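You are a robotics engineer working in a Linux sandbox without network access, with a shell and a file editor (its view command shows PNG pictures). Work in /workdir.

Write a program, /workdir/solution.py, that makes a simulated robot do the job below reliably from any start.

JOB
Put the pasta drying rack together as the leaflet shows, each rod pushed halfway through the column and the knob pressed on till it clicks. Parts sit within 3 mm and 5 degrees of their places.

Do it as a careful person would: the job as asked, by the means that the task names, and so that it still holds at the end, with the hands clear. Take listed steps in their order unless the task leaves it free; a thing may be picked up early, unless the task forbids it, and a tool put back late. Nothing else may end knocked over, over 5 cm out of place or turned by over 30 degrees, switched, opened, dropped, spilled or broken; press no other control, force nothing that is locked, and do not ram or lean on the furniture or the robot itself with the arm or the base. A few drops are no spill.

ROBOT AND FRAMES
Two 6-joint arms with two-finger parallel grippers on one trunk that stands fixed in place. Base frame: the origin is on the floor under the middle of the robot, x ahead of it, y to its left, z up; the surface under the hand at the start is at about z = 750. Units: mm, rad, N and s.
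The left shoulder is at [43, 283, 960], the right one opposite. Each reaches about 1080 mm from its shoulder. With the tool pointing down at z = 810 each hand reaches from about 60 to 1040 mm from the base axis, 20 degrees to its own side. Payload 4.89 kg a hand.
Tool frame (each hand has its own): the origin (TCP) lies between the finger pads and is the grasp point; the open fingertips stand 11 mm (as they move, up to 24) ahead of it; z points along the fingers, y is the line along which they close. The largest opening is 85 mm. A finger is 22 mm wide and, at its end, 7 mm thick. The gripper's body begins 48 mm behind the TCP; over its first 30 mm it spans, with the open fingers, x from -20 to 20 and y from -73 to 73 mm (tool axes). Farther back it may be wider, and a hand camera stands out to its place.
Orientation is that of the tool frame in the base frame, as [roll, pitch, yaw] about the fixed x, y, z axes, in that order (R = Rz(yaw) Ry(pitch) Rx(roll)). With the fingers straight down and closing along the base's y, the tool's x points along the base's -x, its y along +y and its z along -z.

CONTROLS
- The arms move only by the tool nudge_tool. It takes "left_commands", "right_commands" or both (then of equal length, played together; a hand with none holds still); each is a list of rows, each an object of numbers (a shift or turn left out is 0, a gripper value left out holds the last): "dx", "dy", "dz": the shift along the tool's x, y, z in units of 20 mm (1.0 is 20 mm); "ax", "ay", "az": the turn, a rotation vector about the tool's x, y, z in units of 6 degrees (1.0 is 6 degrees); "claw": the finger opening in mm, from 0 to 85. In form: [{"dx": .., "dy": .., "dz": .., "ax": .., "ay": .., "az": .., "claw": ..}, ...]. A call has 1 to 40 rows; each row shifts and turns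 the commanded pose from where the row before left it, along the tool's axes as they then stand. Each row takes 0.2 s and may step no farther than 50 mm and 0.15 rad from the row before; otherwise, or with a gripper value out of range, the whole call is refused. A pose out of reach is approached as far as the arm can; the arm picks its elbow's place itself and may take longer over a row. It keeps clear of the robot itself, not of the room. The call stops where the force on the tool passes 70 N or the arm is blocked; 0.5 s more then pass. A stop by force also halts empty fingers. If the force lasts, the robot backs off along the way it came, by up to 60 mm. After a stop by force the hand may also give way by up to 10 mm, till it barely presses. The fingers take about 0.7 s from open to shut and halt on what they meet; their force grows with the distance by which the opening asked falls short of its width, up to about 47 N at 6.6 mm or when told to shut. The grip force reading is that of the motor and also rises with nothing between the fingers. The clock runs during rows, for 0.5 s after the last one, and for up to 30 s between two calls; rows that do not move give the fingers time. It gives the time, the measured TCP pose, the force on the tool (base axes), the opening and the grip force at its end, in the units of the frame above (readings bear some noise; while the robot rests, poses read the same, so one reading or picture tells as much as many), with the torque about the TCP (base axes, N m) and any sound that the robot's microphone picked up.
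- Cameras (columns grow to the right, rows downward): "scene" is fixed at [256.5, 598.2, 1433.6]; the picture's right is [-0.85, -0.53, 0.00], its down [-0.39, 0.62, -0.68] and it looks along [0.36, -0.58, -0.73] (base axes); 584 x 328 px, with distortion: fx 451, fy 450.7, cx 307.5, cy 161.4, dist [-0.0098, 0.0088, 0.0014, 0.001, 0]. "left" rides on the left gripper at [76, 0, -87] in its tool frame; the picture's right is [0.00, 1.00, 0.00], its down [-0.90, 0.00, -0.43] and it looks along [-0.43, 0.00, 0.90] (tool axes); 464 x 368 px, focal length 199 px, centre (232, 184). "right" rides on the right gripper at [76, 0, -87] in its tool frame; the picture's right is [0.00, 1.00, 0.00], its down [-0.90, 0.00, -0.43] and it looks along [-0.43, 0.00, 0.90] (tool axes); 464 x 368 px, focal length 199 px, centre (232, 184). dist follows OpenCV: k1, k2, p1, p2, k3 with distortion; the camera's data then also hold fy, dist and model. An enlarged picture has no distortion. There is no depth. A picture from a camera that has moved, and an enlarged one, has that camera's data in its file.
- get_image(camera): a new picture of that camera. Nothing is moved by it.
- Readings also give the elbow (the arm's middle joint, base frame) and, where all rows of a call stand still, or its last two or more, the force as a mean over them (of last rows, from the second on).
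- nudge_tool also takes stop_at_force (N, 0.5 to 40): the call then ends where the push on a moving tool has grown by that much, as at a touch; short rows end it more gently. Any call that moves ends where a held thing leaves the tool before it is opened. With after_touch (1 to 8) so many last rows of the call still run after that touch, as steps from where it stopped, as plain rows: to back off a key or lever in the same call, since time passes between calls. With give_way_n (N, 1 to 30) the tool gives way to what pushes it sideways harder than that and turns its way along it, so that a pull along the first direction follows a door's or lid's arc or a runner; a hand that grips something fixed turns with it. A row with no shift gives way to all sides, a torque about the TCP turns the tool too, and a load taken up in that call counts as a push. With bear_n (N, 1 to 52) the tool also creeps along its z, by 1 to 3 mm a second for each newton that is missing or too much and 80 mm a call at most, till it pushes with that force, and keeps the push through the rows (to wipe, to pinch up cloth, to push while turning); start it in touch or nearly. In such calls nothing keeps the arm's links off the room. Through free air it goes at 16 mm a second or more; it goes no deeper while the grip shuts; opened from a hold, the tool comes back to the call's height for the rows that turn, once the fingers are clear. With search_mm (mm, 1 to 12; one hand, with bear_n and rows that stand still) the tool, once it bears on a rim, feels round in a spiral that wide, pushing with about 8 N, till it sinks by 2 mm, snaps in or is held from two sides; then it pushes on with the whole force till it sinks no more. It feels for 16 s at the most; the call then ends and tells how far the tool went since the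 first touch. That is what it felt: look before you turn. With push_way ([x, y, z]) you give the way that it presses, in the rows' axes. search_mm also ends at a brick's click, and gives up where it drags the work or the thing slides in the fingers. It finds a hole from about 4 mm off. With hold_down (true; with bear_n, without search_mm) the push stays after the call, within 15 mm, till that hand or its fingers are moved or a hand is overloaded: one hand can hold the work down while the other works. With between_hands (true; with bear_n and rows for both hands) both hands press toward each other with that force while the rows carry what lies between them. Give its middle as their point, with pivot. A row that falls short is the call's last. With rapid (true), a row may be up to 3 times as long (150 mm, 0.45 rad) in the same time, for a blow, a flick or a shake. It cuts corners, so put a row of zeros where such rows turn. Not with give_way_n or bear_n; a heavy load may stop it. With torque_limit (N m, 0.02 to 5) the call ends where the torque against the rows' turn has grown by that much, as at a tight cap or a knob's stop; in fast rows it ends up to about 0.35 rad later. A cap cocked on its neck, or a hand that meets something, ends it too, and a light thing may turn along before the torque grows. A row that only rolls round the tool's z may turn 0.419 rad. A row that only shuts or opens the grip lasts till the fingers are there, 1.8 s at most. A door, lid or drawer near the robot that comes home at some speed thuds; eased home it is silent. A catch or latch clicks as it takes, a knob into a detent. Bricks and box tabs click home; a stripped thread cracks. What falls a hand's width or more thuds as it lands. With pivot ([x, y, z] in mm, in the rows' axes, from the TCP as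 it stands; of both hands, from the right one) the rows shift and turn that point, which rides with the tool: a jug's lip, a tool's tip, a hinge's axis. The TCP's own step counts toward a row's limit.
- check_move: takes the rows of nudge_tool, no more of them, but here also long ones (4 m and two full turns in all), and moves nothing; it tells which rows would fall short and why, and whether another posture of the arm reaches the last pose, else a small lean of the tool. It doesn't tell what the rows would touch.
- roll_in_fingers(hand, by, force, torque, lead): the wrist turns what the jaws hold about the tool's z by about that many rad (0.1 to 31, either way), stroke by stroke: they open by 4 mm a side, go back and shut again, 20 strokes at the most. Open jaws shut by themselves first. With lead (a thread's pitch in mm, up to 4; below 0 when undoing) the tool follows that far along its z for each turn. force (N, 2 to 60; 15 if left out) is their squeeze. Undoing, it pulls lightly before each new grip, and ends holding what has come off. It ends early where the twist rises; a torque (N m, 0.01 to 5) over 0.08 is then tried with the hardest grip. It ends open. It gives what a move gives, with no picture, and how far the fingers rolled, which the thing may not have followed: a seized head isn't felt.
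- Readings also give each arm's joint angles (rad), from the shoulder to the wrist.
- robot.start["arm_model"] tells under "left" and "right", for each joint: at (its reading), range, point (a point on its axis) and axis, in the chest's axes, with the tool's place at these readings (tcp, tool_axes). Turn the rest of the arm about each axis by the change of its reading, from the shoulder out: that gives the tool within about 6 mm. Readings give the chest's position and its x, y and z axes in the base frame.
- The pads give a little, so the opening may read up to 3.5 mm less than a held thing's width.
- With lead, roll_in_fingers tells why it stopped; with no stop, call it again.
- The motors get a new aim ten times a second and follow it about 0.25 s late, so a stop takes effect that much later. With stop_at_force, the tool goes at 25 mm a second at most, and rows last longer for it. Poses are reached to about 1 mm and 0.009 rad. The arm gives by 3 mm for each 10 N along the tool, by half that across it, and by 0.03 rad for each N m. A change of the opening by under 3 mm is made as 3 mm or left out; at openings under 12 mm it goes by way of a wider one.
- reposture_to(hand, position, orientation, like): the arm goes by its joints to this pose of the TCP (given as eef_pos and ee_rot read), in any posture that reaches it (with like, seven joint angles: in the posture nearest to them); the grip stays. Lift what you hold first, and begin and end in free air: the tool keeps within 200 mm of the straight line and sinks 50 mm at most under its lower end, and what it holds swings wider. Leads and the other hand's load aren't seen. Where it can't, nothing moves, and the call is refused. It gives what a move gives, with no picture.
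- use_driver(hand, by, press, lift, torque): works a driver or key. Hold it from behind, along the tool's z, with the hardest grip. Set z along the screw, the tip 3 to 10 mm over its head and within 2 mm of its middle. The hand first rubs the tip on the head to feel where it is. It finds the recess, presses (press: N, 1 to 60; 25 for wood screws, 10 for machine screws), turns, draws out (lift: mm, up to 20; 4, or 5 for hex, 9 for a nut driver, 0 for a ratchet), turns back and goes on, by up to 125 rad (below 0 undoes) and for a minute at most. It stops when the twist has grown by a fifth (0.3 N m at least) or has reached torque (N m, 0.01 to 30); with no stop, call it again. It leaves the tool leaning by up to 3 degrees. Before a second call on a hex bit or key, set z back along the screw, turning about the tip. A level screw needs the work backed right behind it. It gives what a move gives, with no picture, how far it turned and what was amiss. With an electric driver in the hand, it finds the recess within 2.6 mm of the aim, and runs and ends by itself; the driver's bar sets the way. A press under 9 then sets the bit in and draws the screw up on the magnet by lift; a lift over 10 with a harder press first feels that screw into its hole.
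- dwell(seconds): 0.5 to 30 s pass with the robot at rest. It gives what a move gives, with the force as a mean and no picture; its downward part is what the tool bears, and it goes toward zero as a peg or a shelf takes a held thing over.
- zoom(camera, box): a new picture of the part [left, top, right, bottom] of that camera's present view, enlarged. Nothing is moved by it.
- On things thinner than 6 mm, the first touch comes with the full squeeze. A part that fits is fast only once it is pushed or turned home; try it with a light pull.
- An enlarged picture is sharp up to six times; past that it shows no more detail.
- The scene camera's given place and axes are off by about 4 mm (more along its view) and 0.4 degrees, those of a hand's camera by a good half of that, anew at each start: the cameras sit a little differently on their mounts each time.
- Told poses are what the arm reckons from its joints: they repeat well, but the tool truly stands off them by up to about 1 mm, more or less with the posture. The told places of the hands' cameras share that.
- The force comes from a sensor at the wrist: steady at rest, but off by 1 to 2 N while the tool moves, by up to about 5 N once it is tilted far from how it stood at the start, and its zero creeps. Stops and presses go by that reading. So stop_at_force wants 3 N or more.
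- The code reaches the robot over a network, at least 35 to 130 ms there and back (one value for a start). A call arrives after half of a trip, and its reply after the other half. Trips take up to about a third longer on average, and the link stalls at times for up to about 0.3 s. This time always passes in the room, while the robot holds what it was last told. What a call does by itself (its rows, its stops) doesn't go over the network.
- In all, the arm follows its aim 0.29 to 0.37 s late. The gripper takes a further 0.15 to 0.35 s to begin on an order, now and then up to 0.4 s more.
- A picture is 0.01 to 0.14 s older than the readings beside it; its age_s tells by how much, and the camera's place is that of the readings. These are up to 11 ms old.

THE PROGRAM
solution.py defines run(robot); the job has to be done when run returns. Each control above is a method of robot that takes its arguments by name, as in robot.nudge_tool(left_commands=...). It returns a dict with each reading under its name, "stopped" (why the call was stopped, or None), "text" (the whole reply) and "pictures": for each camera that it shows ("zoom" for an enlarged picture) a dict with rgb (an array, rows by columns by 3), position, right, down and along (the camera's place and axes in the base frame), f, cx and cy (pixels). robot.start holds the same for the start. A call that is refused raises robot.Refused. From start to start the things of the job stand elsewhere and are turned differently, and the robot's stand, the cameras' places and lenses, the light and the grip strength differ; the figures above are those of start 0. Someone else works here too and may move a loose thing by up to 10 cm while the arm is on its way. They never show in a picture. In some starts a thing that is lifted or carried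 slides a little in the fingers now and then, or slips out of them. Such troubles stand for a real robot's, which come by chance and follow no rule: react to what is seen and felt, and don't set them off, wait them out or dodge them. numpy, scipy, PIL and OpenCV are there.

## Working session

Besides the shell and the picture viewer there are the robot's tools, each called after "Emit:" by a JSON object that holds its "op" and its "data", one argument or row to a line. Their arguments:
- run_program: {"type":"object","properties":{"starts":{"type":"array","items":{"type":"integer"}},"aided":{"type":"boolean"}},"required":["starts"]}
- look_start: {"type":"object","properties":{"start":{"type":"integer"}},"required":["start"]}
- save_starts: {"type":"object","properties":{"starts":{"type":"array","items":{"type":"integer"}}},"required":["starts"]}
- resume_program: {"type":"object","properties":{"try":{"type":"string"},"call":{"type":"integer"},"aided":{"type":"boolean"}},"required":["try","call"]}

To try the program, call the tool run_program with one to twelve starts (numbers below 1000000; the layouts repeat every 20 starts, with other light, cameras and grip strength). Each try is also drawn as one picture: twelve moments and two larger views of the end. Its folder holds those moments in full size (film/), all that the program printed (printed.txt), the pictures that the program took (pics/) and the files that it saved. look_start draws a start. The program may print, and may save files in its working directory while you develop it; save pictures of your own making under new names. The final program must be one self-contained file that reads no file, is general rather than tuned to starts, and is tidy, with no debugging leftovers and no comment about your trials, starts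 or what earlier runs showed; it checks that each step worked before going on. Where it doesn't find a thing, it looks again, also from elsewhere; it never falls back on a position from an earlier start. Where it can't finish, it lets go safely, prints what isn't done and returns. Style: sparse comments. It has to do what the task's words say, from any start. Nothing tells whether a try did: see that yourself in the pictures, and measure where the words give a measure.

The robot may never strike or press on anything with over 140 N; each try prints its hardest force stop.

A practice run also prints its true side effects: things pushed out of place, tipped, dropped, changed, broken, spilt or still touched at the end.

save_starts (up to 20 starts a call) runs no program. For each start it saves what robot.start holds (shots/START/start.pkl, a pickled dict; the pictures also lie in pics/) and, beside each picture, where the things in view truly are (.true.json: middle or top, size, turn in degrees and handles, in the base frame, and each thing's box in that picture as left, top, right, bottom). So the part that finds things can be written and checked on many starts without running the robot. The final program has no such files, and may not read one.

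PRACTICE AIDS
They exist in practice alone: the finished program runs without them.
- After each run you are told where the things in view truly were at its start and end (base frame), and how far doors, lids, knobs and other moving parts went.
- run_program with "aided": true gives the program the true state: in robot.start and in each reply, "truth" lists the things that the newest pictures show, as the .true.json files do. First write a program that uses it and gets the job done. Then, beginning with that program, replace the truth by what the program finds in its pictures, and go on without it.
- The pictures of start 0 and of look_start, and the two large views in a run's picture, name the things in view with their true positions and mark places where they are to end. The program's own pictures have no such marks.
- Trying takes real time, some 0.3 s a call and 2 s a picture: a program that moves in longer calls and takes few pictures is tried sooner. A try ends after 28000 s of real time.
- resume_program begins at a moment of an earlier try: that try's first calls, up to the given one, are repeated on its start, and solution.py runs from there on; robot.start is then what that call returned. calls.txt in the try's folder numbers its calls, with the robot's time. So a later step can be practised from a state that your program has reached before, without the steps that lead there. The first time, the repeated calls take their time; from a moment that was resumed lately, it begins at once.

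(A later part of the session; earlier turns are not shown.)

```bash
cd /workdir/dev && sed -n 1,480p m5_job.py
```

```text
# ---------------------------------------------------------------- finding the parts

class Cell:
    """The robot, and what is known of the things on the table."""

    def __init__(self, robot):
        self.robot, self.reading, self.sounds = robot, robot.start, ""
        self.random, self.doubt = np.random.default_rng(0), 0.0
        self.things = {"table": Box(Pose([850, 0, TABLE - 100]), [600, 900, 100]),
                       "trunk": Box(Pose([0, 0, 400]), [170, 560, 405]),
                       "mast": Box(Pose([-90, 0, 1200]), [50, 50, 500]),
                       "head": Box(Pose([-60, 0, 1600]), [100, 95, 200])}
        self.places, self.bare, self.table, self.leaflet, self.rack = {}, [], None, None, None
        self.left, self.right = Hand(self, "left"), Hand(self, "right")
        self.left.other, self.right.other = self.right, self.left
        self.fitted, self.dropped, self.tray = {}, set(), None

    @property
    def carrier(self):
        return next((hand for hand in (self.left, self.right) if hand.part), None)

    @property
    def free_hand(self):
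        return self.left if self.right.pinch else self.right

    def cheapest(self, options, purpose):
        options = [(price + self.doubt * self.random.random(), choice) for price, choice in options if price < np.inf]
        if not options:
            raise Cramped(f"there is no room {purpose}")
        return min(options, key=lambda option: option[0])[1]

    def with_either(self, hand, action):
        """Tries it with that hand, then with the other arm out of the way, then with the other hand."""
        with suppress(Cramped):
            return hand, action(hand)
        self.unsteady()
        with suppress(Cramped):
            hand.other.park()
            return hand, action(hand)
        hand.park()
        return hand.other, action(hand.other)

    def unsteady(self):
        for hand in (self.left, self.right):
            if hand.pinch:
                hand.pinch = None
                hand.claw(50)
                hand.slide(hand.haven)

    def fall_risk(self, points):
        return np.exp(-np.maximum(depth_inside(self.table, points), 0) / 70) + (points[..., 2] - TABLE) / 2000

    def note_dropped(self, part, place):
        self.places[part.name] = place
        self.dropped.add(part)

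    def forget(self, prefix):
        self.things = {name: thing for name, thing in self.things.items() if not name.startswith(prefix)}

    def survey(self):
        views = []
        for hand in (self.left, self.right):
            shots = [(hand.plain, hand.pose)]
            eye = np.array([520, -230 * hand.arm.side, 1330]) + self.doubt * self.random.uniform(-80, 80, 3)
            for tilt in rad([3, 28]):
                R = rot(-tilt * Y) @ DOWN
                hand.travel(Pose(eye - R @ MOUNT.p, R))
                shots.append((hand.picture(), hand.pose))
            hand.calibrate([picture for picture, _ in shots])
            views += [View(picture, pose, hand.mount, 85) for picture, pose in shots[1:]]
        self.table, self.leaflet = table_outline(views), find_leaflet(views)
        if self.leaflet is None:
            raise Trouble("the leaflet's stand is not in sight")
        sheet = self.leaflet @ Pose(LEAFLET_SLOPE / 2, frame(LEAFLET_SLOPE, X))
        self.things["leaflet"] = Box(sheet, [6, LEAFLET_HALF + 6, norm(LEAFLET_SLOPE) / 2 + 3])
        self.things["leaflet base"] = Box(self.leaflet @ Pose(97 * X), [100, LEAFLET_HALF + 6, 4])
        for part in (FOOT, COLUMN, ROD, KNOB):
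            spots = [spot for view in views[::2] for spot in self.spot(part, view)]
            if spots:
                top = max(score for score, _ in spots) - (0.2 if part is ROD else 0)
                self.places[part.name] = np.median([pose.p for score, pose in spots if score >= top], axis=0)
        self.bare = np.vstack([bare_spots(view) for view in views])
        self.right.park()
        self.find_rack()

    def spot(self, part, view):
        """Rough poses of what looks like that part, as (score, pose), likeliest first."""
        ground = view.on_level(view.pixels(), TABLE + 25)
        usable = (view.sees(ground) & (depth_inside(self.table, ground) > -25)).astype(np.uint8)
        sheet = view.project(self.leaflet(leaflet_border(5).reshape(-1, 3)))
        cv2.fillConvexPoly(usable, cv2.convexHull(np.clip(sheet, -9e3, 9e3).astype(np.int32)), 0)
        usable = (usable > 0) & (view.unblocked() if part is ROD else True)
        if part is KNOB:
            return [(score, Pose(view.on_level(uv, TABLE + 22))) for score, uv in red_blobs(view, usable)]
        return [(score, Pose(middle, frame(way, Z))) for score, middle, way in find_bars(view, usable, *part.bar)]

    def locate(self, part, hand, study):
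        """Looks where the part was last, then all over the table. Gives what study makes of it."""
        last = self.places.get(part.name, np.array([600, 0, TABLE]))
        grid = sorted((np.array([x, y, TABLE]) for x in (520, 800) for y in (0, 330, -330, 600, -600)),
                      key=lambda place: norm(place - last))
        agenda = [(place, 0) for place in [last] + grid]
        distance = 300 if part in (FOOT, KNOB) and not self.fitted else 420
        while agenda:
            place, followed = agenda.pop(0)
            place = np.r_[place[:2], TABLE + 25]
            with suppress(Cramped):
                nearer = hand.other if place[1] * hand.arm.side > 200 else hand
                looker, _ = self.with_either(nearer, lambda hand: hand.peer(place, distance))
                view = looker.look()
                spots = self.spot(part, view)
                if part is ROD:
                    spots = self.sort_rods(spots)
                found = study(looker, view, [spot for spot in spots if norm(spot[1].p - place) < 170])
                if found:
                    return found
                agenda[:0] = [(pose.p, followed + 1) for _, pose in spots[:2 - followed] if norm(pose.p - place) > 40]
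        self.dropped.discard(part)
        raise Trouble(f"the {part.name} is nowhere to be seen")

    def find_rack(self):
        self.place_rack(self.locate(FOOT, self.left, self.study_foot))

    def place_rack(self, rack):
        self.rack, self.places["foot"] = rack, rack.p
        self.things["foot"] = Box(rack.back(FOOT_THICK / 2), [FOOT_HALF, FOOT_HALF, FOOT_THICK / 2])
        self.forget("fitted")
        for name, (part, pose) in self.fitted.items():
            self.things[f"fitted {name}"] = part.solid(rack @ pose)

    def note_fitted(self, name, part=None, pose=None):
        """Keeps track of what sits in the rack, in the rack's frame; without a part, of what does not after all."""
        self.fitted.pop(name, None)
        if part:
            self.fitted[name] = part, pose
        self.place_rack(self.rack)

    def inspect(self, name, points, bearings, judge):
        """Looks at a fitted part from the side, and again from elsewhere where judge does not find it."""
        for again, slants in enumerate(((55, 45, 35), (35, 45, 25), (45, 60, 30))):
            hand, _ = self.with_either(self.free_hand, lambda hand: hand.peer(points, 330, slants, bearings, again > 0))
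            found = judge(hand)
            if found is not None:
                return found
        self.note_dropped(self.fitted[name][0], self.rack.p)
        self.note_fitted(name)
        raise Trouble(f"the {name} is not in its place")

    def study_foot(self, hand, view, spots):
        for _, rough in spots[:2]:
            foot, quality = fit([view], foot_outline, Pose(rough.p, frame(Z, rough.z)), (25, 25, 0, 0, 0, 8))
            if quality < 0.6:
                continue
            turns = [foot.turned(Z * turn, foot.p) for turn in circle(4)]
            if self.fitted:
                return min(turns, key=self.rack.apart)
            close = hand.zoom(foot.p, 30)
            wood = np.median(close.tone, axis=(0, 1))
            cut = [np.mean(norm(sample(close.tone, close.project(turn(MORTISE_ENDS))) - wood, axis=2) > 35)
                   for turn in turns[:2]]
            if np.ptp(cut) > 0.25:
                return turns[int(np.argmax(cut))]
        return None

    def settle_height(self, hand, views, outline, pose, middle):
        """Adds a picture from across a long part, which may lie at any height and slope."""
        pivot = Pose(middle, frame(pose.z, views[0].camera.p - middle))
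        ends = pivot([-ROD_HALF * Z, ROD_HALF * Z])
        hand.peer(ends, 380, (35, 25, 45), azimuth(pose.z) + rad([60, 90, 120, 240, 270, 300]), elsewhere=True)
        views.append(hand.zoom(ends, 45))
        return fit(views, outline, pose, (35, 3, 25, 1, 15, 0), pivot, 6000)

    def study_column(self, hand, view, spots):
        for _, rough in spots[:2]:
            views = [hand.zoom(rough([-140 * Z, 140 * Z]), 40)]
            guesses = [rough.turned(Z * flip, rough.p).back(125) for flip in (0, np.pi)]
            shafts = [fit(views, shaft_outline, guess, (25, 10, 25, 4, 0, 0), rough) for guess in guesses]
            shaft, quality = best(shafts)
            if COLUMN in self.dropped and quality > 0.25:
                shaft, _ = self.settle_height(hand, views, shaft_outline, shaft, shaft(COLUMN.middle))
                shafts = [(shaft.turned(flip * shaft.x, shaft(COLUMN_TOP / 2 * Z)), 0) for flip in (0, np.pi)]
            results = []
            for shaft, _ in shafts:
                rolls = [shaft @ Pose(R=rot(Z * roll)) for roll in circle(18) / 2]
                column, _ = best(search(views, column_outline, roll, (0, 0, 12, 0, 0, 5), count=80) for roll in rolls)
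                results.append(fit(views, column_outline, column, (1, 1, 2, 0, 0, 6)))
            column, quality = best(results)
            if quality > (0.6 if len(views) == 1 else 0.5):
                for _, knob in self.spot(KNOB, view)[:1]:
                    self.things["knob"], self.places["knob"] = Capsule(knob([-5 * Z, 5 * Z]), 17), knob.p
                if COLUMN not in self.dropped and abs(column.p[2] - COLUMN_REST) < 4:
                    self.place_board(Pose([*column.p[:2], TABLE], frame(Z, column.z)))
                return column, views
        return None

    def place_board(self, board):
        self.things["board"] = Box(board @ Pose([125, 16, 0]), [160, 75, 8])
        self.things["board peg"] = Box(board @ Pose([62, 57, 0]), [5, 5, 18])
        for along in (35, 125):
            self.things[f"board cradle {along}"] = Box(board @ Pose(along * X), [6, 28, 25])

    def place_tray(self, tray):
        self.tray, self.things["tray"] = tray, Box(tray, [160, 125, 8])
        for side in (-1, 1):
            self.things[f"tray rail {side}"] = Box(tray @ Pose(side * TRAY_RAILS * X), [5, 118, 25])

    def racked(self, rod):
        x, y, _ = (self.tray.inv() @ rod).p
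        return abs(rod.z @ self.tray.y) < 0.03 and abs(x) < 40 and abs(y) < 110 and abs(wrap(y - 20, TRAY_PITCH)) < 6

    def sort_rods(self, spots):
        """Leaves out the tray's rails, and the rods in the tray while a dropped one, which may lie on them, is about."""
        if self.tray:
            spots = [(score, rod) for score, rod in spots
                     if abs(rod.z @ self.tray.x) > 0.04 or abs(abs(self.tray.inv()(rod.p)[0]) - TRAY_RAILS) > 6]
        self.forget("rod")
        self.things.update({f"rod {i}": ROD.solid(rod) for i, (score, rod) in enumerate(spots) if score > 0.7})
        if self.tray and ROD in self.dropped:
            return [spot for spot in spots if not self.racked(spot[1])]
        return sorted(spots, key=lambda spot: (-min(spot[0], 0.75), norm(spot[1].p - self.rack.p)))

    def study_rod(self, hand, view, spots):
        for _, rough in spots[:3]:
            views = [hand.zoom(rough([-ROD_HALF * Z, ROD_HALF * Z]), 45 if ROD in self.dropped else 25)]
            pivot = Pose(rough.p, frame(rough.z, view.camera.p - rough.p))
            rod, quality = fit(views, rod_outline, rough, (25, 4, 35, 2, 0, 0), pivot, 4000)
            level = quality > 0.8 and abs(rod.p[2] - ROD_REST) < 4 and ROD not in self.dropped
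            if not level and support(views, rod_sides, rod) > 0.5:
                rod, quality = self.settle_height(hand, views, rod_outline, rod, rod.p)
            if quality > 0.55:
                others = {name: rod.inv()(thing.ends) for name, thing in self.things.items() if name.startswith("rod")}
                for name, ends in others.items():
                    if np.abs(ends[:, 1]).max() < 15:
                        del self.things[name]
                row = [round(ends[0, 1] / TRAY_PITCH) for ends in others.values() if abs(ends[0, 1] - ends[1, 1]) < 8]
                if level and len(row) > 3 and np.ptp(row) == 5:
                    middle = rod((max(row) - 2.5) * TRAY_PITCH * Y)
                    self.place_tray(Pose([*middle[:2], TABLE], frame(Z, rod.z)))
                return rod, views
        return None

    def study_knob(self, hand, view, spots):
        for _, rough in spots[:1]:
            views = [hand.zoom(rough.p, 30)]
            sight = unit(view.camera.p - rough.p)
            bearings = [bearing for bearing in circle(12) if between(slanted(rad(40), bearing), sight) > 0.5]
            hand, _ = self.with_either(hand, lambda hand: hand.peer(rough.p, 230 + 60 * self.doubt, (45, 35), bearings))
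            views.append(hand.zoom(rough.p, 40))
            knob, quality = find_knob(views)
            if quality > 0.45:
                return knob, views
        return None


# ---------------------------------------------------------------- the job

COLUMN_TRIES = sorted(product([0 * Z] + [3 * heading(bearing) for bearing in circle(6)], rad([0, 2.2, -2.2])),
                      key=lambda change: 2 * change[0].any() + change[1].any())
ROD_GRIPS, LAST_STROKE, STAND_OFF = (0, 30, 60, 80, 100, 120, 135), 60.0, ROD_HALF + COLUMN_RADIUS + 30
ROD_LEAN, ROD_DROOP, SWINGS, KNOB_BERTH = rad(30), rad(2.1), range(-36, 37, 12), 205.0


def astride(way, lean, roll):
    """Tool axes for a grasp across something that lies along that way, with the wrist leaning that way."""
    return frame(way, Z) @ rot(Z * roll) @ frame(-np.cos(lean) * X - np.sin(lean) * Z, -Z)


def grasp_at(point, R, width, room, depth):
    """Tool pose with that point between the pads, drawn back till the fingertips stay within the room below it."""
    corner = 11 * abs(R[2, 0]) + (width / 2 + 12) * abs(R[2, 1])
    return Pose(point, R).back(max(depth, fingertip(width) - (room - corner) / -R[2, 2]))


def grip_along(held):
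    return held.inv()(15 * Z)[2]


def regrip(hand, hole, offset):
    """Shuts the fingers on a rod in its hole and lifts its heavier end, since a drooping rod wedges."""
    hand.claw(0)
    if abs(offset) > 12:
        hand.slide(hand.aim.turned(ROD_DROOP * np.sign(offset) * np.cross(hole.z, Z), hole.p), feel=15)


class Job(Cell):
    def take(self, hand, part, pose, views, choose_grasp, reach, spare=SPARE):
        def approach(hand):
            grasp = choose_grasp(hand, pose)
            hand.claw(part.width + spare)
            hand.travel(grasp.back(APPROACH))
            return grasp

        for _ in range(3):
            self.places[part.name] = pose(part.middle)
            hand, grasp = self.with_either(hand, approach)
            near = hand.zoom(pose.p, 35) if part is KNOB else hand.look()
            pivot = Pose(grasp.p, frame(Z, np.cross(grasp.y, Z)))
            planned, pose = pose, fit(views + [near], part.outline, pose, reach, pivot)[0]
            if fit([near], part.outline, pose, (1.5, 1.5, 1.5, 0, 0, 0), count=300)[1] < 0.3:
                raise Trouble(f"the {part.name} is not where it was")
            if pose.apart(planned) < 8:
                break
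        else:
            raise Trouble(f"the {part.name} does not lie still")
        grasp = pose @ planned.inv() @ grasp
        hand.slide(grasp.back(40))
        if not hand.slide(hand.aim + (grasp.p - hand.pose.p), feel=6) and norm(hand.pose.p - grasp.p) > 3:
            raise Trouble(f"the fingers met something beside the {part.name}")
        hand.claw(0)
        if not hand.grips(part):
            raise Trouble(f"the fingers missed the {part.name}")
        hand.part, hand.held, hand.source = part, hand.pose.inv() @ pose, (hand.pose, pose)
        self.dropped.discard(part)
        hand.haven = hand.aim + LIFT
        hand.slide(hand.haven, 9)

    def fetch(self, hand, part, study, choose_grasp, reach):
        """Picks up a rod or the column. One that lies too awkwardly for that is laid out in the open instead."""
        pose, views = self.locate(part, hand, study)
        try:
            self.take(hand, part, pose, views, choose_grasp, reach)
        except Cramped:
            self.take(hand, part, pose, views, partial(self.any_grasp, part), reach, SPARE / 2)
            self.lay_out(self.carrier)
            raise

    def any_grasp(self, part, hand, pose):
        things, shape, options = hand.obstacles(), gripper_balls(part.width + SPARE / 2), []
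        alongs = np.linspace(-0.45, 0.45, 9) * part.bar[1]
        for along, side, lean, roll in product(alongs, (1, -1), rad([0, 25, -25, 50, -50]), rad([0, 20, -20])):
            point = pose(part.middle + along * Z)
            grasp = grasp_at(point, astride(side * pose.z, lean, roll), part.width, part.width / 2 - 1, 9)
            if grasp.inv()(point)[2] < fingertip(part.width) + 1:
                price = hand.cost([grasp.back(APPROACH), grasp + 2 * Z, grasp + LIFT], shape, things)
                options.append((price + hand.detour(grasp) + abs(along) / 50 + abs(lean) + 2 * abs(roll), grasp))
        return self.cheapest(options, f"to grasp the {part.name}")

    def roomy_spots(self, hand, near, things):
        room = np.min([thing.distance(self.bare) for thing in things if thing is not self.things["table"]], axis=0)
        price = (norm(self.bare - near, axis=1) + np.abs(norm(self.bare - hand.arm.base, axis=1) - 600)
                 + 600 * self.fall_risk(self.bare) - 4 * np.minimum(room, 150))
        usable = (room > 70) & (norm(self.bare - self.rack.p, axis=1) > KNOB_BERTH + 30)
        return self.bare[usable][np.argsort(price[usable])][:16:5]

    def lay_out(self, hand):
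        part, things, options = hand.part, hand.obstacles(), []
        pose = hand.pose @ hand.held
        grip = Pose(pose(part.middle), frame(pose.z, Z)).inv() @ hand.pose
        for spot, bearing in product(self.roomy_spots(hand, pose.p, things), circle(12)):
            tool = Pose(spot + part.width / 2 * Z, frame(heading(bearing), Z)) @ grip
            price = hand.cost([tool + LIFT, tool + 4 * Z, tool.back(APPROACH)], hand.shape(), things)
            options.append((price + hand.detour(tool) + abs(wrap(bearing)), tool))
        self.set_down(hand, self.cheapest(options, f"to lay the {part.name} down"))
        self.dropped.add(part)

    def set_down(self, hand, tool, lift=LIFT):
        part = hand.part
        self.places[part.name] = tool(hand.held(part.middle))
        hand.travel(tool + lift)
        hand.slide(tool + 15 * Z, feel=12)
        hand.slide(tool + -1.5 * Z, 2.5, feel=4)
        hand.release(part)

    def firmness(self):
        return min(13 + 15 * self.doubt, 30)

    def measure_held(self, hand, views, play, swings=SWINGS):
        pose, quality = hand.find_held(views, hand.part.outline, play, swings)
        hand.held = hand.pose.inv() @ pose
        if quality < 0.3:
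            self.put_back()
            raise Trouble("a part has shifted in the fingers")
        return pose

    # -------- column

    def column_seats(self, hand, held):
        things = hand.obstacles(skip=("arm", "foot", "table"))
        for turn in (0, np.pi):
            seat = self.rack.turned(Z * turn, self.rack.p)
            tool = seat @ held.inv()
            yield (hand.cost([tool + 60 * Z, tool], hand.shape(COLUMN, held), things)
                   + hand.cost([tool.back(APPROACH)], gripper_balls(60), things)), seat

    def column_grasp(self, hand, column):
        things, options = hand.obstacles(), []
        for along, lean, roll, room in product((90, 75, 102, 62), rad([30, 42, 18]), rad([0, 15, -15, 30, -30]), (22, 15)):
            grasp = grasp_at(column(along * Z), astride(column.z, lean, roll), COLUMN.width, room, 5)
            depth = grasp.inv()(column(along * Z))[2]
            price = hand.cost([grasp.back(APPROACH), grasp], gripper_balls(COLUMN.width + SPARE), things)
            if price < np.inf and depth < 16:
                price += abs(along - 90) / 60 + abs(lean - rad(30)) + abs(roll) + depth / 10
                options.append((price + min(price for price, _ in self.column_seats(hand, grasp.inv() @ column)), grasp))
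        return self.cheapest(options, "to grasp the column")

    def insert_column(self):
        if not self.carrier:
            self.fetch(self.left, COLUMN, self.study_column, self.column_grasp, (6, 6, 10, 1, 6, 1.5))
        hand, helper = self.carrier, self.carrier.other
        for _ in range(2):
            helper.park()
            seat = self.cheapest(self.column_seats(hand, hand.held), "to stand the column up")
            hand.travel((seat + LIFT) @ hand.held.inv())
            across = azimuth(hand.pose.y) + rad([0, 25, -25, 45, -45, 180, 155, 205, 135, 225])
            helper.peer(seat(90 * Z), 300, (60, 50, 40), across)
            views = [helper.look(), hand.look()]
            column = self.measure_held(hand, views, 3)
            if column.apart(seat + LIFT) < 25:
                break
        for view in views:
            view.blockers["held"] = COLUMN.at(column)
        foot, quality = fit(views, foot_outline, seat, (6, 6, 0, 0, 0, 3))
        if quality < 0.5:
            raise Trouble("the foot is not where it was")
        seat = seat.toward(foot, 0.5 if foot.apart(seat) < 4.5 else 1)
        self.place_rack(seat)
        with suppress(Lost):
            for shift, twist in COLUMN_TRIES:
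                above = seat.turned(Z * twist, seat.p) + (shift + (TENON + 6) * Z)
                hand.slide(above @ hand.held.inv())
                hand.bring(hand.held(-TENON * Z), above(-TENON * Z))
                hand.haven = hand.aim
                hand.slide(hand.aim + -(TENON + 18) * Z, 2.5, feel=self.firmness() + 10)
                if hand.pose(hand.held.p)[2] < seat.p[2] + TENON / 2:
                    break
                hand.slide(hand.haven)
            else:
                raise Trouble("the column does not go into the foot")
        self.note_fitted("column", COLUMN, Pose())
        hand.release(COLUMN)

    def stand_column(self):
        def seated(hand):
            view = hand.zoom([self.rack.p, self.rack(COLUMN_TOP * Z)], 30)
            column, quality = fit([view.without("column")], column_outline, self.rack, (8, 8, 8, 2, 2, 3), count=6000)
            return column if quality > 0.4 else None

        if "column" not in self.fitted:
            self.insert_column()
        column = self.inspect("column", self.rack([20 * Z, 240 * Z]), circle(12), seated)
        self.place_rack(Pose(self.rack.p, frame(Z, column.x)))
        self.right.park()
        if column.p[2] > self.rack.p[2] + 6:
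            raise Trouble("the column is not fully down")

    # -------- rods

    def rod_grasp(self, hand, rod):
        things, options = hand.obstacles(), []
        for behind, side, roll, room in product(ROD_GRIPS, (1, -1), rad([0, 10, -10, 20, -20]), (15, 9, 4)):
            point = rod(-side * behind * Z)
            grasp = grasp_at(point, astride(side * rod.z, -ROD_LEAN, roll), ROD.width, room, 12)
            depth = grasp.inv()(point)[2]
            if depth < fingertip(ROD.width) + 3:
                poses = [grasp.back(APPROACH), grasp + 2 * Z, grasp + LIFT]
                price = behind / 50 + 2 * abs(roll) + depth / 8 + hand.detour(grasp)
                options.append((price + hand.cost(poses, gripper_balls(ROD.width + SPARE), things), grasp))
        return self.cheapest(options, "to grasp the rod")

    def with_pinch(self, hand, pushes, k):
        """Picks one of the pushes, given as (price, choice, tool poses), and a pinch of the column that keeps clear of it."""
        holder = hand.other
        pushes = [(price, choice, hand.bulk(poses, gripper_balls(ROD.width + SPARE)))
                  for price, choice, poses in sorted(pushes, key=lambda push: push[0])[:14] if price < np.inf]
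        things = holder.obstacles(skip=("arm", "fitted column", "fitted knob")) + [ROD.solid(self.rack @ HOLES[k])]
        pinches, options = [holder.pinch] if holder.pinch else [], []
        for slant, bearing, side in product(rad([35, 20, 50]), circle(18), (1, -1)):
            R = frame(-slanted(slant, bearing), side * heading(bearing))
            pinches.append(Pose((COLUMN_TOP - 6) * Z - R @ [3 * side, 0, fingertip(COLUMN.width) - 5], R))
        for pinch in pinches:
            tool = self.rack @ pinch
            price = holder.cost([tool.back(APPROACH), tool], gripper_balls(50), things)
            if price < np.inf:
                price += 0.6 * (pinch is not holder.pinch) + 0.5 * (pinch.x[2] > 0) + abs(between(pinch.z, -Z) - rad(35))
                bulk = holder.bulk([tool], gripper_balls(COLUMN.width))
                for push_price, choice, swept in pushes:
                    gap = (swept.distance(bulk.centres) - 1.5 * bulk.radii).min()
                    if gap > 5:
```

```bash
cd /workdir/dev && sed -n '481,$p' m5_job.py
```

```text
                        options.append((price + push_price + 2 * np.exp(-gap / 15), (choice, pinch)))
        choice, pinch = self.cheapest(options, "to push the rod in")
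        if pinch is not holder.pinch:
            self.steady(holder, pinch)
        return choice

    def steady(self, holder, pinch):
        """Pinches the column's top: it has play in the foot, and a rod would wedge if it tipped."""
        self.unsteady()
        holder.claw(50)
        holder.travel((self.rack @ pinch).back(APPROACH))
        column, quality = fit([holder.look().without("column")], column_outline, self.rack, (8, 8, 1, 0, 0, 1))
        if quality < 0.38:
            raise Trouble("the column is not where it was")
        if norm(column.p - self.rack.p) > 2.5:
            self.place_rack(self.rack + (column.p - self.rack.p) * [1, 1, 0])
        tool = column @ pinch
        holder.slide(tool.back(28))
        if not holder.slide(holder.aim + (tool.p - holder.pose.p), feel=8):
            raise Trouble("the fingers met the column's top")
        holder.pinch = pinch
        holder.claw(0)
        if abs(holder.opening - COLUMN.width) > 4:
            raise Trouble("the column's top is not in the fingers")

    def fetch_rod(self):
        if self.right.pinch:
            self.unsteady()
        self.fetch(self.right, ROD, self.study_rod, self.rod_grasp, (6, 6, 12, 0, 8, 1.5))
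        hand = self.carrier
        way = hand.held.z * -np.sign(hand.held.z[0])
        hand.held = Pose(hand.held.p * [1, 0, 1], frame(way * [1, 0, 1], -Z))
        if self.tray:
            self.places["rod"] = self.tray.p

    def rod_pushes(self, hand, k):
        things = hand.obstacles(skip=("arm", "fitted column"))
        stages = np.linspace(STAND_OFF + 5, max(LAST_STROKE + grip_along(hand.held), 0), 4)
        for flip, roll in product((0, np.pi), rad([0, 15, -15, 30, -30, 45, -45])):
            hole = HOLES[k] @ Pose(R=rot(X * flip) @ rot(Z * roll))
            poses = [(self.rack @ hole).back(d) @ hand.held.inv() for d in stages]
            leaving = [poses[-1], poses[-1].back(APPROACH)]
            price = hand.cost(poses, hand.shape(), things) + hand.cost(leaving, gripper_balls(ROD.width + SPARE), things)
            yield price + abs(roll) + 2.5 * self.fall_risk(poses[0](hand.held.p)), hole, poses + leaving[1:]

    def measure_rod(self, hand, close):
        """The held rod's tail shows best in the plain picture, its tip in the enlarged one."""
        plain, grip, results = hand.look(), hand.pose(hand.held(grip_along(hand.held) * Z)), []
        nearest = max(grip_along(hand.held) - 90, -ROD_HALF)
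        for swings in ([], [0]):
            rod, tail_quality = hand.find_held([plain], rod_tail, 0, swings)
            end = rod(nearest * Z)
            tail = Pose(end, frame(grip - end - ((grip - end) @ hand.pose.y) * hand.pose.y, -hand.pose.z))
            guesses = [tail.turned(pitch * tail.y, end).back(nearest) for pitch in rad([0, 2, -2, 4, -4])]
            rod, score = best(search([close], ringed_outline, guess, (0, 0.5, 0, 0.6, 1.5, 0), tail, 800)
                              for guess in guesses)
            rod, _ = fit([close], ringed_outline, rod, (0, 0.5, 0, 0.3, 0.5, 0), tail, 300)
            tip_quality = (score + support([close], rod_outline, rod)) / 2
            results.append((rod, tip_quality - max(0.5, 1.0 - tail_quality) - 0.05 * len(swings)))
        rod, surplus = best(results)
        if surplus < 0 or abs(np.arcsin(rod.z @ hand.pose.z) - ROD_LEAN) > rad(8):
            hand.held = hand.pose.inv() @ hand.find_held([plain], rod_tail, 0, SWINGS)[0]
            self.put_back()
            raise Trouble("the rod has swung in the fingers")
        hand.held = hand.pose.inv() @ rod
        return rod

    def push_rod(self, hand, seat):
        """A rod is carried at its balance point if possible, so the fingers move back along it for the last stroke."""
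        def advance(short):
            return hand.slide(hand.aim + (seat.p - hand.pose(hand.held(short * Z))), feel=self.firmness())

        if not (advance(125) and advance(LAST_STROKE)):
            if hand.slide(hand.haven, feel=25):
                raise Trouble("the rod does not slide through")
            return
        rod, lacking, free = hand.pose @ hand.held, LAST_STROKE + grip_along(hand.held), True
        if lacking > 5:
            hand.claw(ROD.width + SPARE)
            free = hand.slide(hand.aim + -lacking * seat.z, feel=8)
            if free:
                regrip(hand, seat, -LAST_STROKE)
            hand.held = hand.pose.inv() @ rod
        if free and advance(0):
            hand.bring(hand.held.p, seat.p, seat.z)

    def insert_rod(self, k):
        if not self.carrier:
            self.fetch_rod()
        hand = self.carrier
        hole = self.with_pinch(hand, self.rod_pushes(hand, k), k)
        start = self.rack @ hole @ Pose([-7, 0, -STAND_OFF])  # a little low, so that the tip does not hide the hole
        hand.travel(start @ hand.held.inv())
        close = hand.zoom([start(ROD_HALF * Z), (self.rack @ hole).p], 25)
        rod = self.measure_rod(hand, close)
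        close.blockers["held"] = ROD.at(rod)
        pivot = Pose((self.rack @ hole).p, frame(start.z, Z))
        column, quality = fit([close.without("column")], column_outline, self.rack, (2, 5, 2, 1.5, 0, 0), pivot)
        if quality < 0.38:
            raise Trouble("the hole is not where it should be")
        seat, tip = column @ hole, hand.held(ROD_HALF * Z)
        entry = seat.back(ROD_HALF + COLUMN_RADIUS + 6)
        hand.slide(entry @ hand.held.inv())
        hand.bring(tip, entry(ROD_HALF * Z))
        hand.haven = hand.aim + -30 * seat.z
        with suppress(Lost):
            self.push_rod(hand, seat)
        offset = (self.rack @ HOLES[k]).inv()(hand.pose(hand.held.p))[2]
        self.note_fitted(f"rod {k + 1}", ROD, HOLES[k].back(-offset))
        hand.release(ROD)

    def rod_offset(self, k, hand):
        """How far the rod's middle lies from the column's, along the hole; None where it is not seen there."""
        name = f"rod {k + 1}"
        place, seen = self.fitted[name][1], False
        for margin in (70, 150):
            view = hand.zoom(self.rack([HOLES[k].p, place.p]), margin)
            column, quality = fit([view.without("column")], column_outline, self.rack, (5, 5, 3, 1, 1, 1), self.rack @ Pose(HOLES[k].p))
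            hole = column @ HOLES[k]
            rod, rod_quality = fit([view.without(name)], rod_sides, column @ place, (2, 1, 0, 2.5, 2.5, 0), hole)
            middle = find_rings(view.without(name), rod)
            if min(quality, rod_quality) > 0.35 and middle is not None:
                return (crossing([view.camera.p, hole.p], [unit(middle - view.camera.p), hole.z]) - hole.p) @ hole.z
            seen |= rod_quality > 0.55
        if seen or quality < 0.3:
            raise Trouble(f"the middle of {name} cannot be made out")
        return None

    def centre_rod(self, k):
        name, hole = f"rod {k + 1}", self.rack @ HOLES[k]
        rings, across = hole([-ROD_RINGS * Z, ROD_RINGS * Z]), azimuth(hole.z) + rad([70, 90, 110, 250, 270, 290])
        for tolerance in (1.3, 1.3, 1.6, 2.0, 2.3):
            offset = self.inspect(name, rings, across, partial(self.rod_offset, k))
            self.note_fitted(name, ROD, HOLES[k].back(-offset))
            if abs(offset) < tolerance:
                return
            self.shift_rod(k, offset)
        raise Trouble(f"{name} does not stay halfway")

    def rod_shifts(self, hand, k, offset):
        things = hand.obstacles(skip=("arm", f"fitted rod {k + 1}"))
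        for along, lean, side, roll in product((120, 90, -90, -120), (0, 0.5), (1, -1), rad([0, 25, -25, 50, -50])):
            R = rot(Z * roll) @ frame(-np.cos(lean) * X - np.sign(along) * np.sin(lean) * Z, side * Z)
            grip = HOLES[k] @ Pose((along + offset) * Z, R).back(12)
            grasp = self.rack @ grip
            done = grasp + -offset * (self.rack @ HOLES[k]).z
            poses = [grasp.back(APPROACH), grasp, done, done.back(APPROACH)]
            if (along + offset) * np.sign(along) > 50:
                price = hand.cost(poses, gripper_balls(ROD.width + SPARE), things) + hand.detour(grasp)
                yield price + abs(roll) - abs(along) / 200, grip, poses

    def shift_rod(self, k, offset):
        hand, name = self.free_hand, f"rod {k + 1}"
        grip = self.with_pinch(hand, self.rod_shifts(hand, k, offset), k)
        grasp, planned = self.rack @ grip, self.rack @ self.fitted[name][1]
        hand.claw(ROD.width + SPARE)
        hand.travel(grasp.back(APPROACH))
        rod, quality = fit([hand.look().without(name)], rod_sides, planned, (2, 5, 0, 2, 1, 0))
        if quality > 0.3:
            grasp = rod @ planned.inv() @ grasp
        hand.slide(grasp.back(30))
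        if not hand.slide(hand.aim + (grasp.p - hand.pose.p), feel=4):
            raise Trouble("the fingers met a rod")
        regrip(hand, self.rack @ HOLES[k], offset)
        target = hand.pose.p - offset * planned.z
        if hand.slide(hand.aim + -offset * planned.z, feel=self.firmness() + 5):
            hand.bring(0 * Z, target, planned.z)
        self.note_fitted(name, ROD, HOLES[k].back((target - hand.pose.p) @ planned.z))
        hand.release(ROD)

    def thread_rod(self, k):
        if f"rod {k + 1}" not in self.fitted:
            self.insert_rod(k)
        self.centre_rod(k)

    def check_rods(self):
        middle = self.rack(HOLES[3].p)
        self.unsteady()
        self.left.park()
        hand, _ = self.with_either(self.right, lambda hand: hand.peer(middle, 360, (0, 15, 30)))
        view = hand.zoom(middle, ROD_HALF + 35)
        view.blockers.clear()
        rack, _ = fit([view], spokes_outline, self.rack, (6, 6, 6, 0.5, 0.5, 3), Pose(middle))
        for k, hole in enumerate(HOLES):
            rod, quality = fit([view], rod_outline, rack @ hole, (0.5, 1, 2.5, 1.5, 0.5, 0))
            if quality < 0.3 or abs((rod.p - rack(hole.p)) @ rod.z) > 2.2:
                self.thread_rod(k)

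    # -------- knob

    def knob_grasps(self, hand, knob, leans):
        things = hand.obstacles(skip=("knob",))
        for turn, lean, depth in product(circle(16), rad(leans), (9, 16)):
            R = frame(-Z, heading(azimuth(knob.z) + turn)) @ rot(Y * lean)
            grasp = grasp_at(knob.p, R, KNOB.width, knob_height(knob.z) - 2, depth)
            price = hand.cost([grasp.back(APPROACH), grasp + Z, grasp + LIFT], gripper_balls(KNOB.width + SPARE), things)
            yield price + hand.detour(grasp) + 4 * abs(grasp.y @ knob.z) + depth / 10, grasp

    def knob_rests(self, hand, held, near):
        """Tool poses that leave the knob on the bare table, upright or else on its side."""
        things = hand.obstacles(skip=("knob",))
        leans = wrap(np.arctan2(held.z[0], -held.z[2]) - np.array([0, KNOB_LYING, -KNOB_LYING, np.pi]))
        for lean, spot, bearing in product(leans, self.roomy_spots(hand, near, things), circle(8)):
            if abs(lean) < rad(68):
                R = frame(-Z, heading(bearing)) @ rot(Y * lean) @ held.R
                tool = Pose(spot + knob_height(R[:, 2]) * Z, R) @ held.inv()
                price = hand.cost([tool + LIFT, tool + Z, tool.back(APPROACH)], gripper_balls(KNOB.width + SPARE), things)
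                yield price + 5 * between(R[:, 2], Z) + lean ** 2 + hand.detour(tool), tool

    def measure_knob(self, hand, close):
        """Between the fingers the knob looks a little farther off than it is, and from above its tilt does not show."""
        before = hand.pose @ hand.held
        sight = unit(before.p - close.camera.p)
        from_above = before.z @ sight < -0.6
        knob = self.measure_held(hand, [close], 2, [0] if from_above else [-12, 0, 12])
        knob = Pose(knob.p + np.clip((before.p - knob.p) @ sight, -3, -1) * sight, before.R if from_above else knob.R)
        hand.held = hand.pose.inv() @ knob
        return knob

    def rest_knob(self, hand):
        self.set_down(hand, self.cheapest(self.knob_rests(hand, hand.held, hand.pose.p), "to set the knob down"))

    def turning_grasp(self, hand, knob):
        wanted = 0 if knob.z[2] > 0.7 else rad(40) if knob.z[2] > -0.7 else rad(50)
        grasps = [(price + 3 * abs(between(grasp.z, -Z) - wanted), grasp)
                  for price, grasp in self.knob_grasps(hand, knob, np.arange(-60, 61, 10)) if price < np.inf]
        options = [(price + min((p for p, _ in self.knob_rests(hand, grasp.inv() @ knob, knob.p)), default=np.inf), grasp)
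                   for price, grasp in sorted(grasps, key=lambda option: option[0])[:20]]
        return self.cheapest(options, "to turn the knob over")

    def ready_knob(self, berth=KNOB_BERTH):
        """Gets the knob upright, by way of its side if need be, and clear of where the rods will stand out."""
        for _ in range(6):
            if not self.carrier:
                knob, views = self.locate(KNOB, self.left, self.study_knob)
                self.things["knob"], self.places["knob"] = KNOB.solid(knob), knob.p
                if knob.z[2] > 0.9 and norm(knob.p - self.rack.p) > berth:
                    return knob, views
                self.take(self.left, KNOB, knob, views, self.turning_grasp, (5, 5, 4, 0, 0, 6))
            hand = self.carrier
            self.forget("knob")
            self.measure_knob(hand, hand.zoom(hand.pose(hand.held.p), 32))
            self.rest_knob(hand)
        raise Trouble("the knob does not stay upright")

    def knob_seats(self, hand, held):
        things = hand.obstacles(skip=("fitted column", "fitted knob", "knob", "arm"))
        for turn in circle(16):
            seat = self.rack @ Pose(KNOB_SEAT.p, rot(Z * turn))
            tool = seat @ held.inv()
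            yield hand.cost([tool + 40 * Z, tool], gripper_balls(46), things) + hand.detour(tool), seat

    def knob_grasp(self, hand, knob):
        grasps = self.knob_grasps(hand, knob, [0, 15, -15, 30, -30, 45, -45, 60, -60])
        return self.cheapest([(price + 2 * between(grasp.z, -Z), grasp) for price, grasp in grasps], "to grasp the knob")

    def press_home(self, hand):
        touch = hand.aim
        for _ in range(8):
            if "snap" in self.sounds or hand.read("ft_force")[2] > 52:
                break
            hand.slide(hand.aim + -3 * Z, 1.5)
        hand.slide(touch, 4)

    def mount_knob(self):
        self.unsteady()
        if not self.carrier:
            self.right.park()
            self.take(self.left, KNOB, *self.ready_knob(0), self.knob_grasp, (5, 5, 4, 0, 0, 6))
        hand = self.carrier
        self.forget("knob")
        hand.other.park()
        for _ in range(2):
            seat = self.cheapest(self.knob_seats(hand, hand.held), "to put the knob on")
            tool = seat @ hand.held.inv()
            hand.travel(tool + (30 * Z - 20 * unit(tool.x * [1, 1, 0])))
            close = hand.zoom([seat.p - KNOB_BASE * Z, hand.pose(hand.held.p)], 28)
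            knob = self.measure_knob(hand, close)
            if between(knob.z, Z) < rad(10):
                break
        close.blockers["held"] = KNOB.at(knob)
        column, quality = fit([close.without("column")], column_outline, self.rack, (6, 6, 1, 0, 0, 0))
        if quality < 0.35:
            raise Trouble("the column is not where it was")
        seat, self.sounds = seat + (column.p - self.rack.p), ""
        with suppress(Lost):
            for shift in (0, 3, -3, 6, -6):
                above = seat + (shift * unit(tool.x * [1, 1, 0]) + (PEG + 5) * Z)
                hand.slide(above @ hand.held.inv())
                hand.bring(hand.held(-KNOB_BASE * Z), above(-KNOB_BASE * Z))
                hand.haven = hand.aim + 15 * Z
                hand.slide(hand.aim + -(PEG + 12) * Z, 1.5, feel=8)
                height = hand.pose(hand.held.p)[2] - seat.p[2]
                if height < 6:
                    self.press_home(hand)
                if height < 3 or "snap" in self.sounds:
                    break
                hand.slide(hand.haven)
            else:
                raise Trouble("the knob does not go over the peg")
        self.note_fitted("knob", KNOB, KNOB_SEAT)
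        hand.release(KNOB)
        hand.park()

    def push_knob(self):
        """Presses the loose knob down with the tips of the shut fingers."""
        hand = self.left
        held = Pose((fingertip(0) + KNOB_PROFILE[-1, 0]) * Z, DOWN)
        tool = self.cheapest(self.knob_seats(hand, held), "to press the knob") @ held.inv()
        hand.other.park()
        hand.claw(50)
        hand.travel(tool + 30 * Z)
        seat = self.rack @ KNOB_SEAT
        knob, quality = fit([hand.zoom(seat.p, 30).without("knob")], knob_outline, seat, (8, 8, 1, 0, 0, 0))
        if quality < 0.4:
            raise Trouble("the knob is not where it was")
        hand.claw(0)
        hand.slide(tool + (knob.p - seat.p + 8 * Z))
        hand.slide(hand.aim + -12 * Z, 1.5, feel=5)
        self.press_home(hand)
        hand.slide(hand.haven)

    def fit_knob(self):
        def seated(hand):
            seat = self.rack @ KNOB_SEAT
            knob, quality = fit([hand.zoom(seat.p, 40).without("knob")], knob_outline, seat, (8, 8, 3, 5, 5, 0))
            return knob if quality > 0.4 else None

        if "knob" not in self.fitted:
            self.mount_knob()
        self.inspect("knob", self.rack(KNOB_SEAT.p), circle(12), seated)
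        if "snap" not in self.sounds:
            self.push_knob()
        if "snap" not in self.sounds:
            raise Trouble("the knob has not clicked")

    # -------- setbacks

    def back_out(self):
        for hand in (self.free_hand, self.free_hand.other):
            if hand.pinch:
                self.unsteady()
            if hand.aim.apart(hand.haven) > 3:
                if hand.part is None:
                    hand.claw(min(hand.opening + 20, 85))
                if not hand.slide(hand.haven, feel=25) and hand.part:
                    hand.claw(hand.part.width + SPARE)
                    hand.slide(hand.aim.back(APPROACH), feel=25)
                hand.haven = hand.aim

    def put_back(self):
        """A long part that has swung in the fingers comes level again as it is lowered onto its old place."""
        hand = self.carrier
        if hand and hand.part is KNOB:
            self.rest_knob(hand)
        elif hand:
            tool, place = hand.source
            lowest = [hand.part.solid(pose).ends[:, 2].min() for pose in (place, tool @ hand.held)]
            self.set_down(hand, tool, LIFT + 1.3 * max(lowest[0] - lowest[1], 0) * Z)

    def attempt(self, step):
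        trouble, failures = None, 0
        for _ in range(10):
            self.doubt = 0.3 * failures
            try:
                if trouble:
                    self.back_out()
                if failures in (2, 4, 6) and not isinstance(trouble, Lost):
                    self.put_back()
                    if self.rack:
                        self.right.park()
                        self.find_rack()
                step()
                return None
            except (Trouble, self.robot.Refused) as setback:
                trouble = setback
                failures += not isinstance(trouble, Lost)
                if failures > 6:
                    break
        return trouble

    def withdraw(self):
        for action in (self.back_out, self.put_back, self.back_out, self.left.park, self.right.park):
            with suppress(Trouble, self.robot.Refused):
                action()


def run(robot):
    job = Job(robot)
    steps = [("finding the parts", job.survey), ("the column", job.stand_column), ("readying the knob", job.ready_knob),
             *((f"rod {k + 1}", partial(job.thread_rod, k)) for k in range(6)),
             ("the knob", job.fit_knob), ("the last check of the rods", job.check_rods)]
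    for i, (_, step) in enumerate(steps):
        reason = job.attempt(step)
        if reason:
            print(f"Not done: {', '.join(name for name, _ in steps[i:])} ({reason}).")
            break
    job.withdraw()
```

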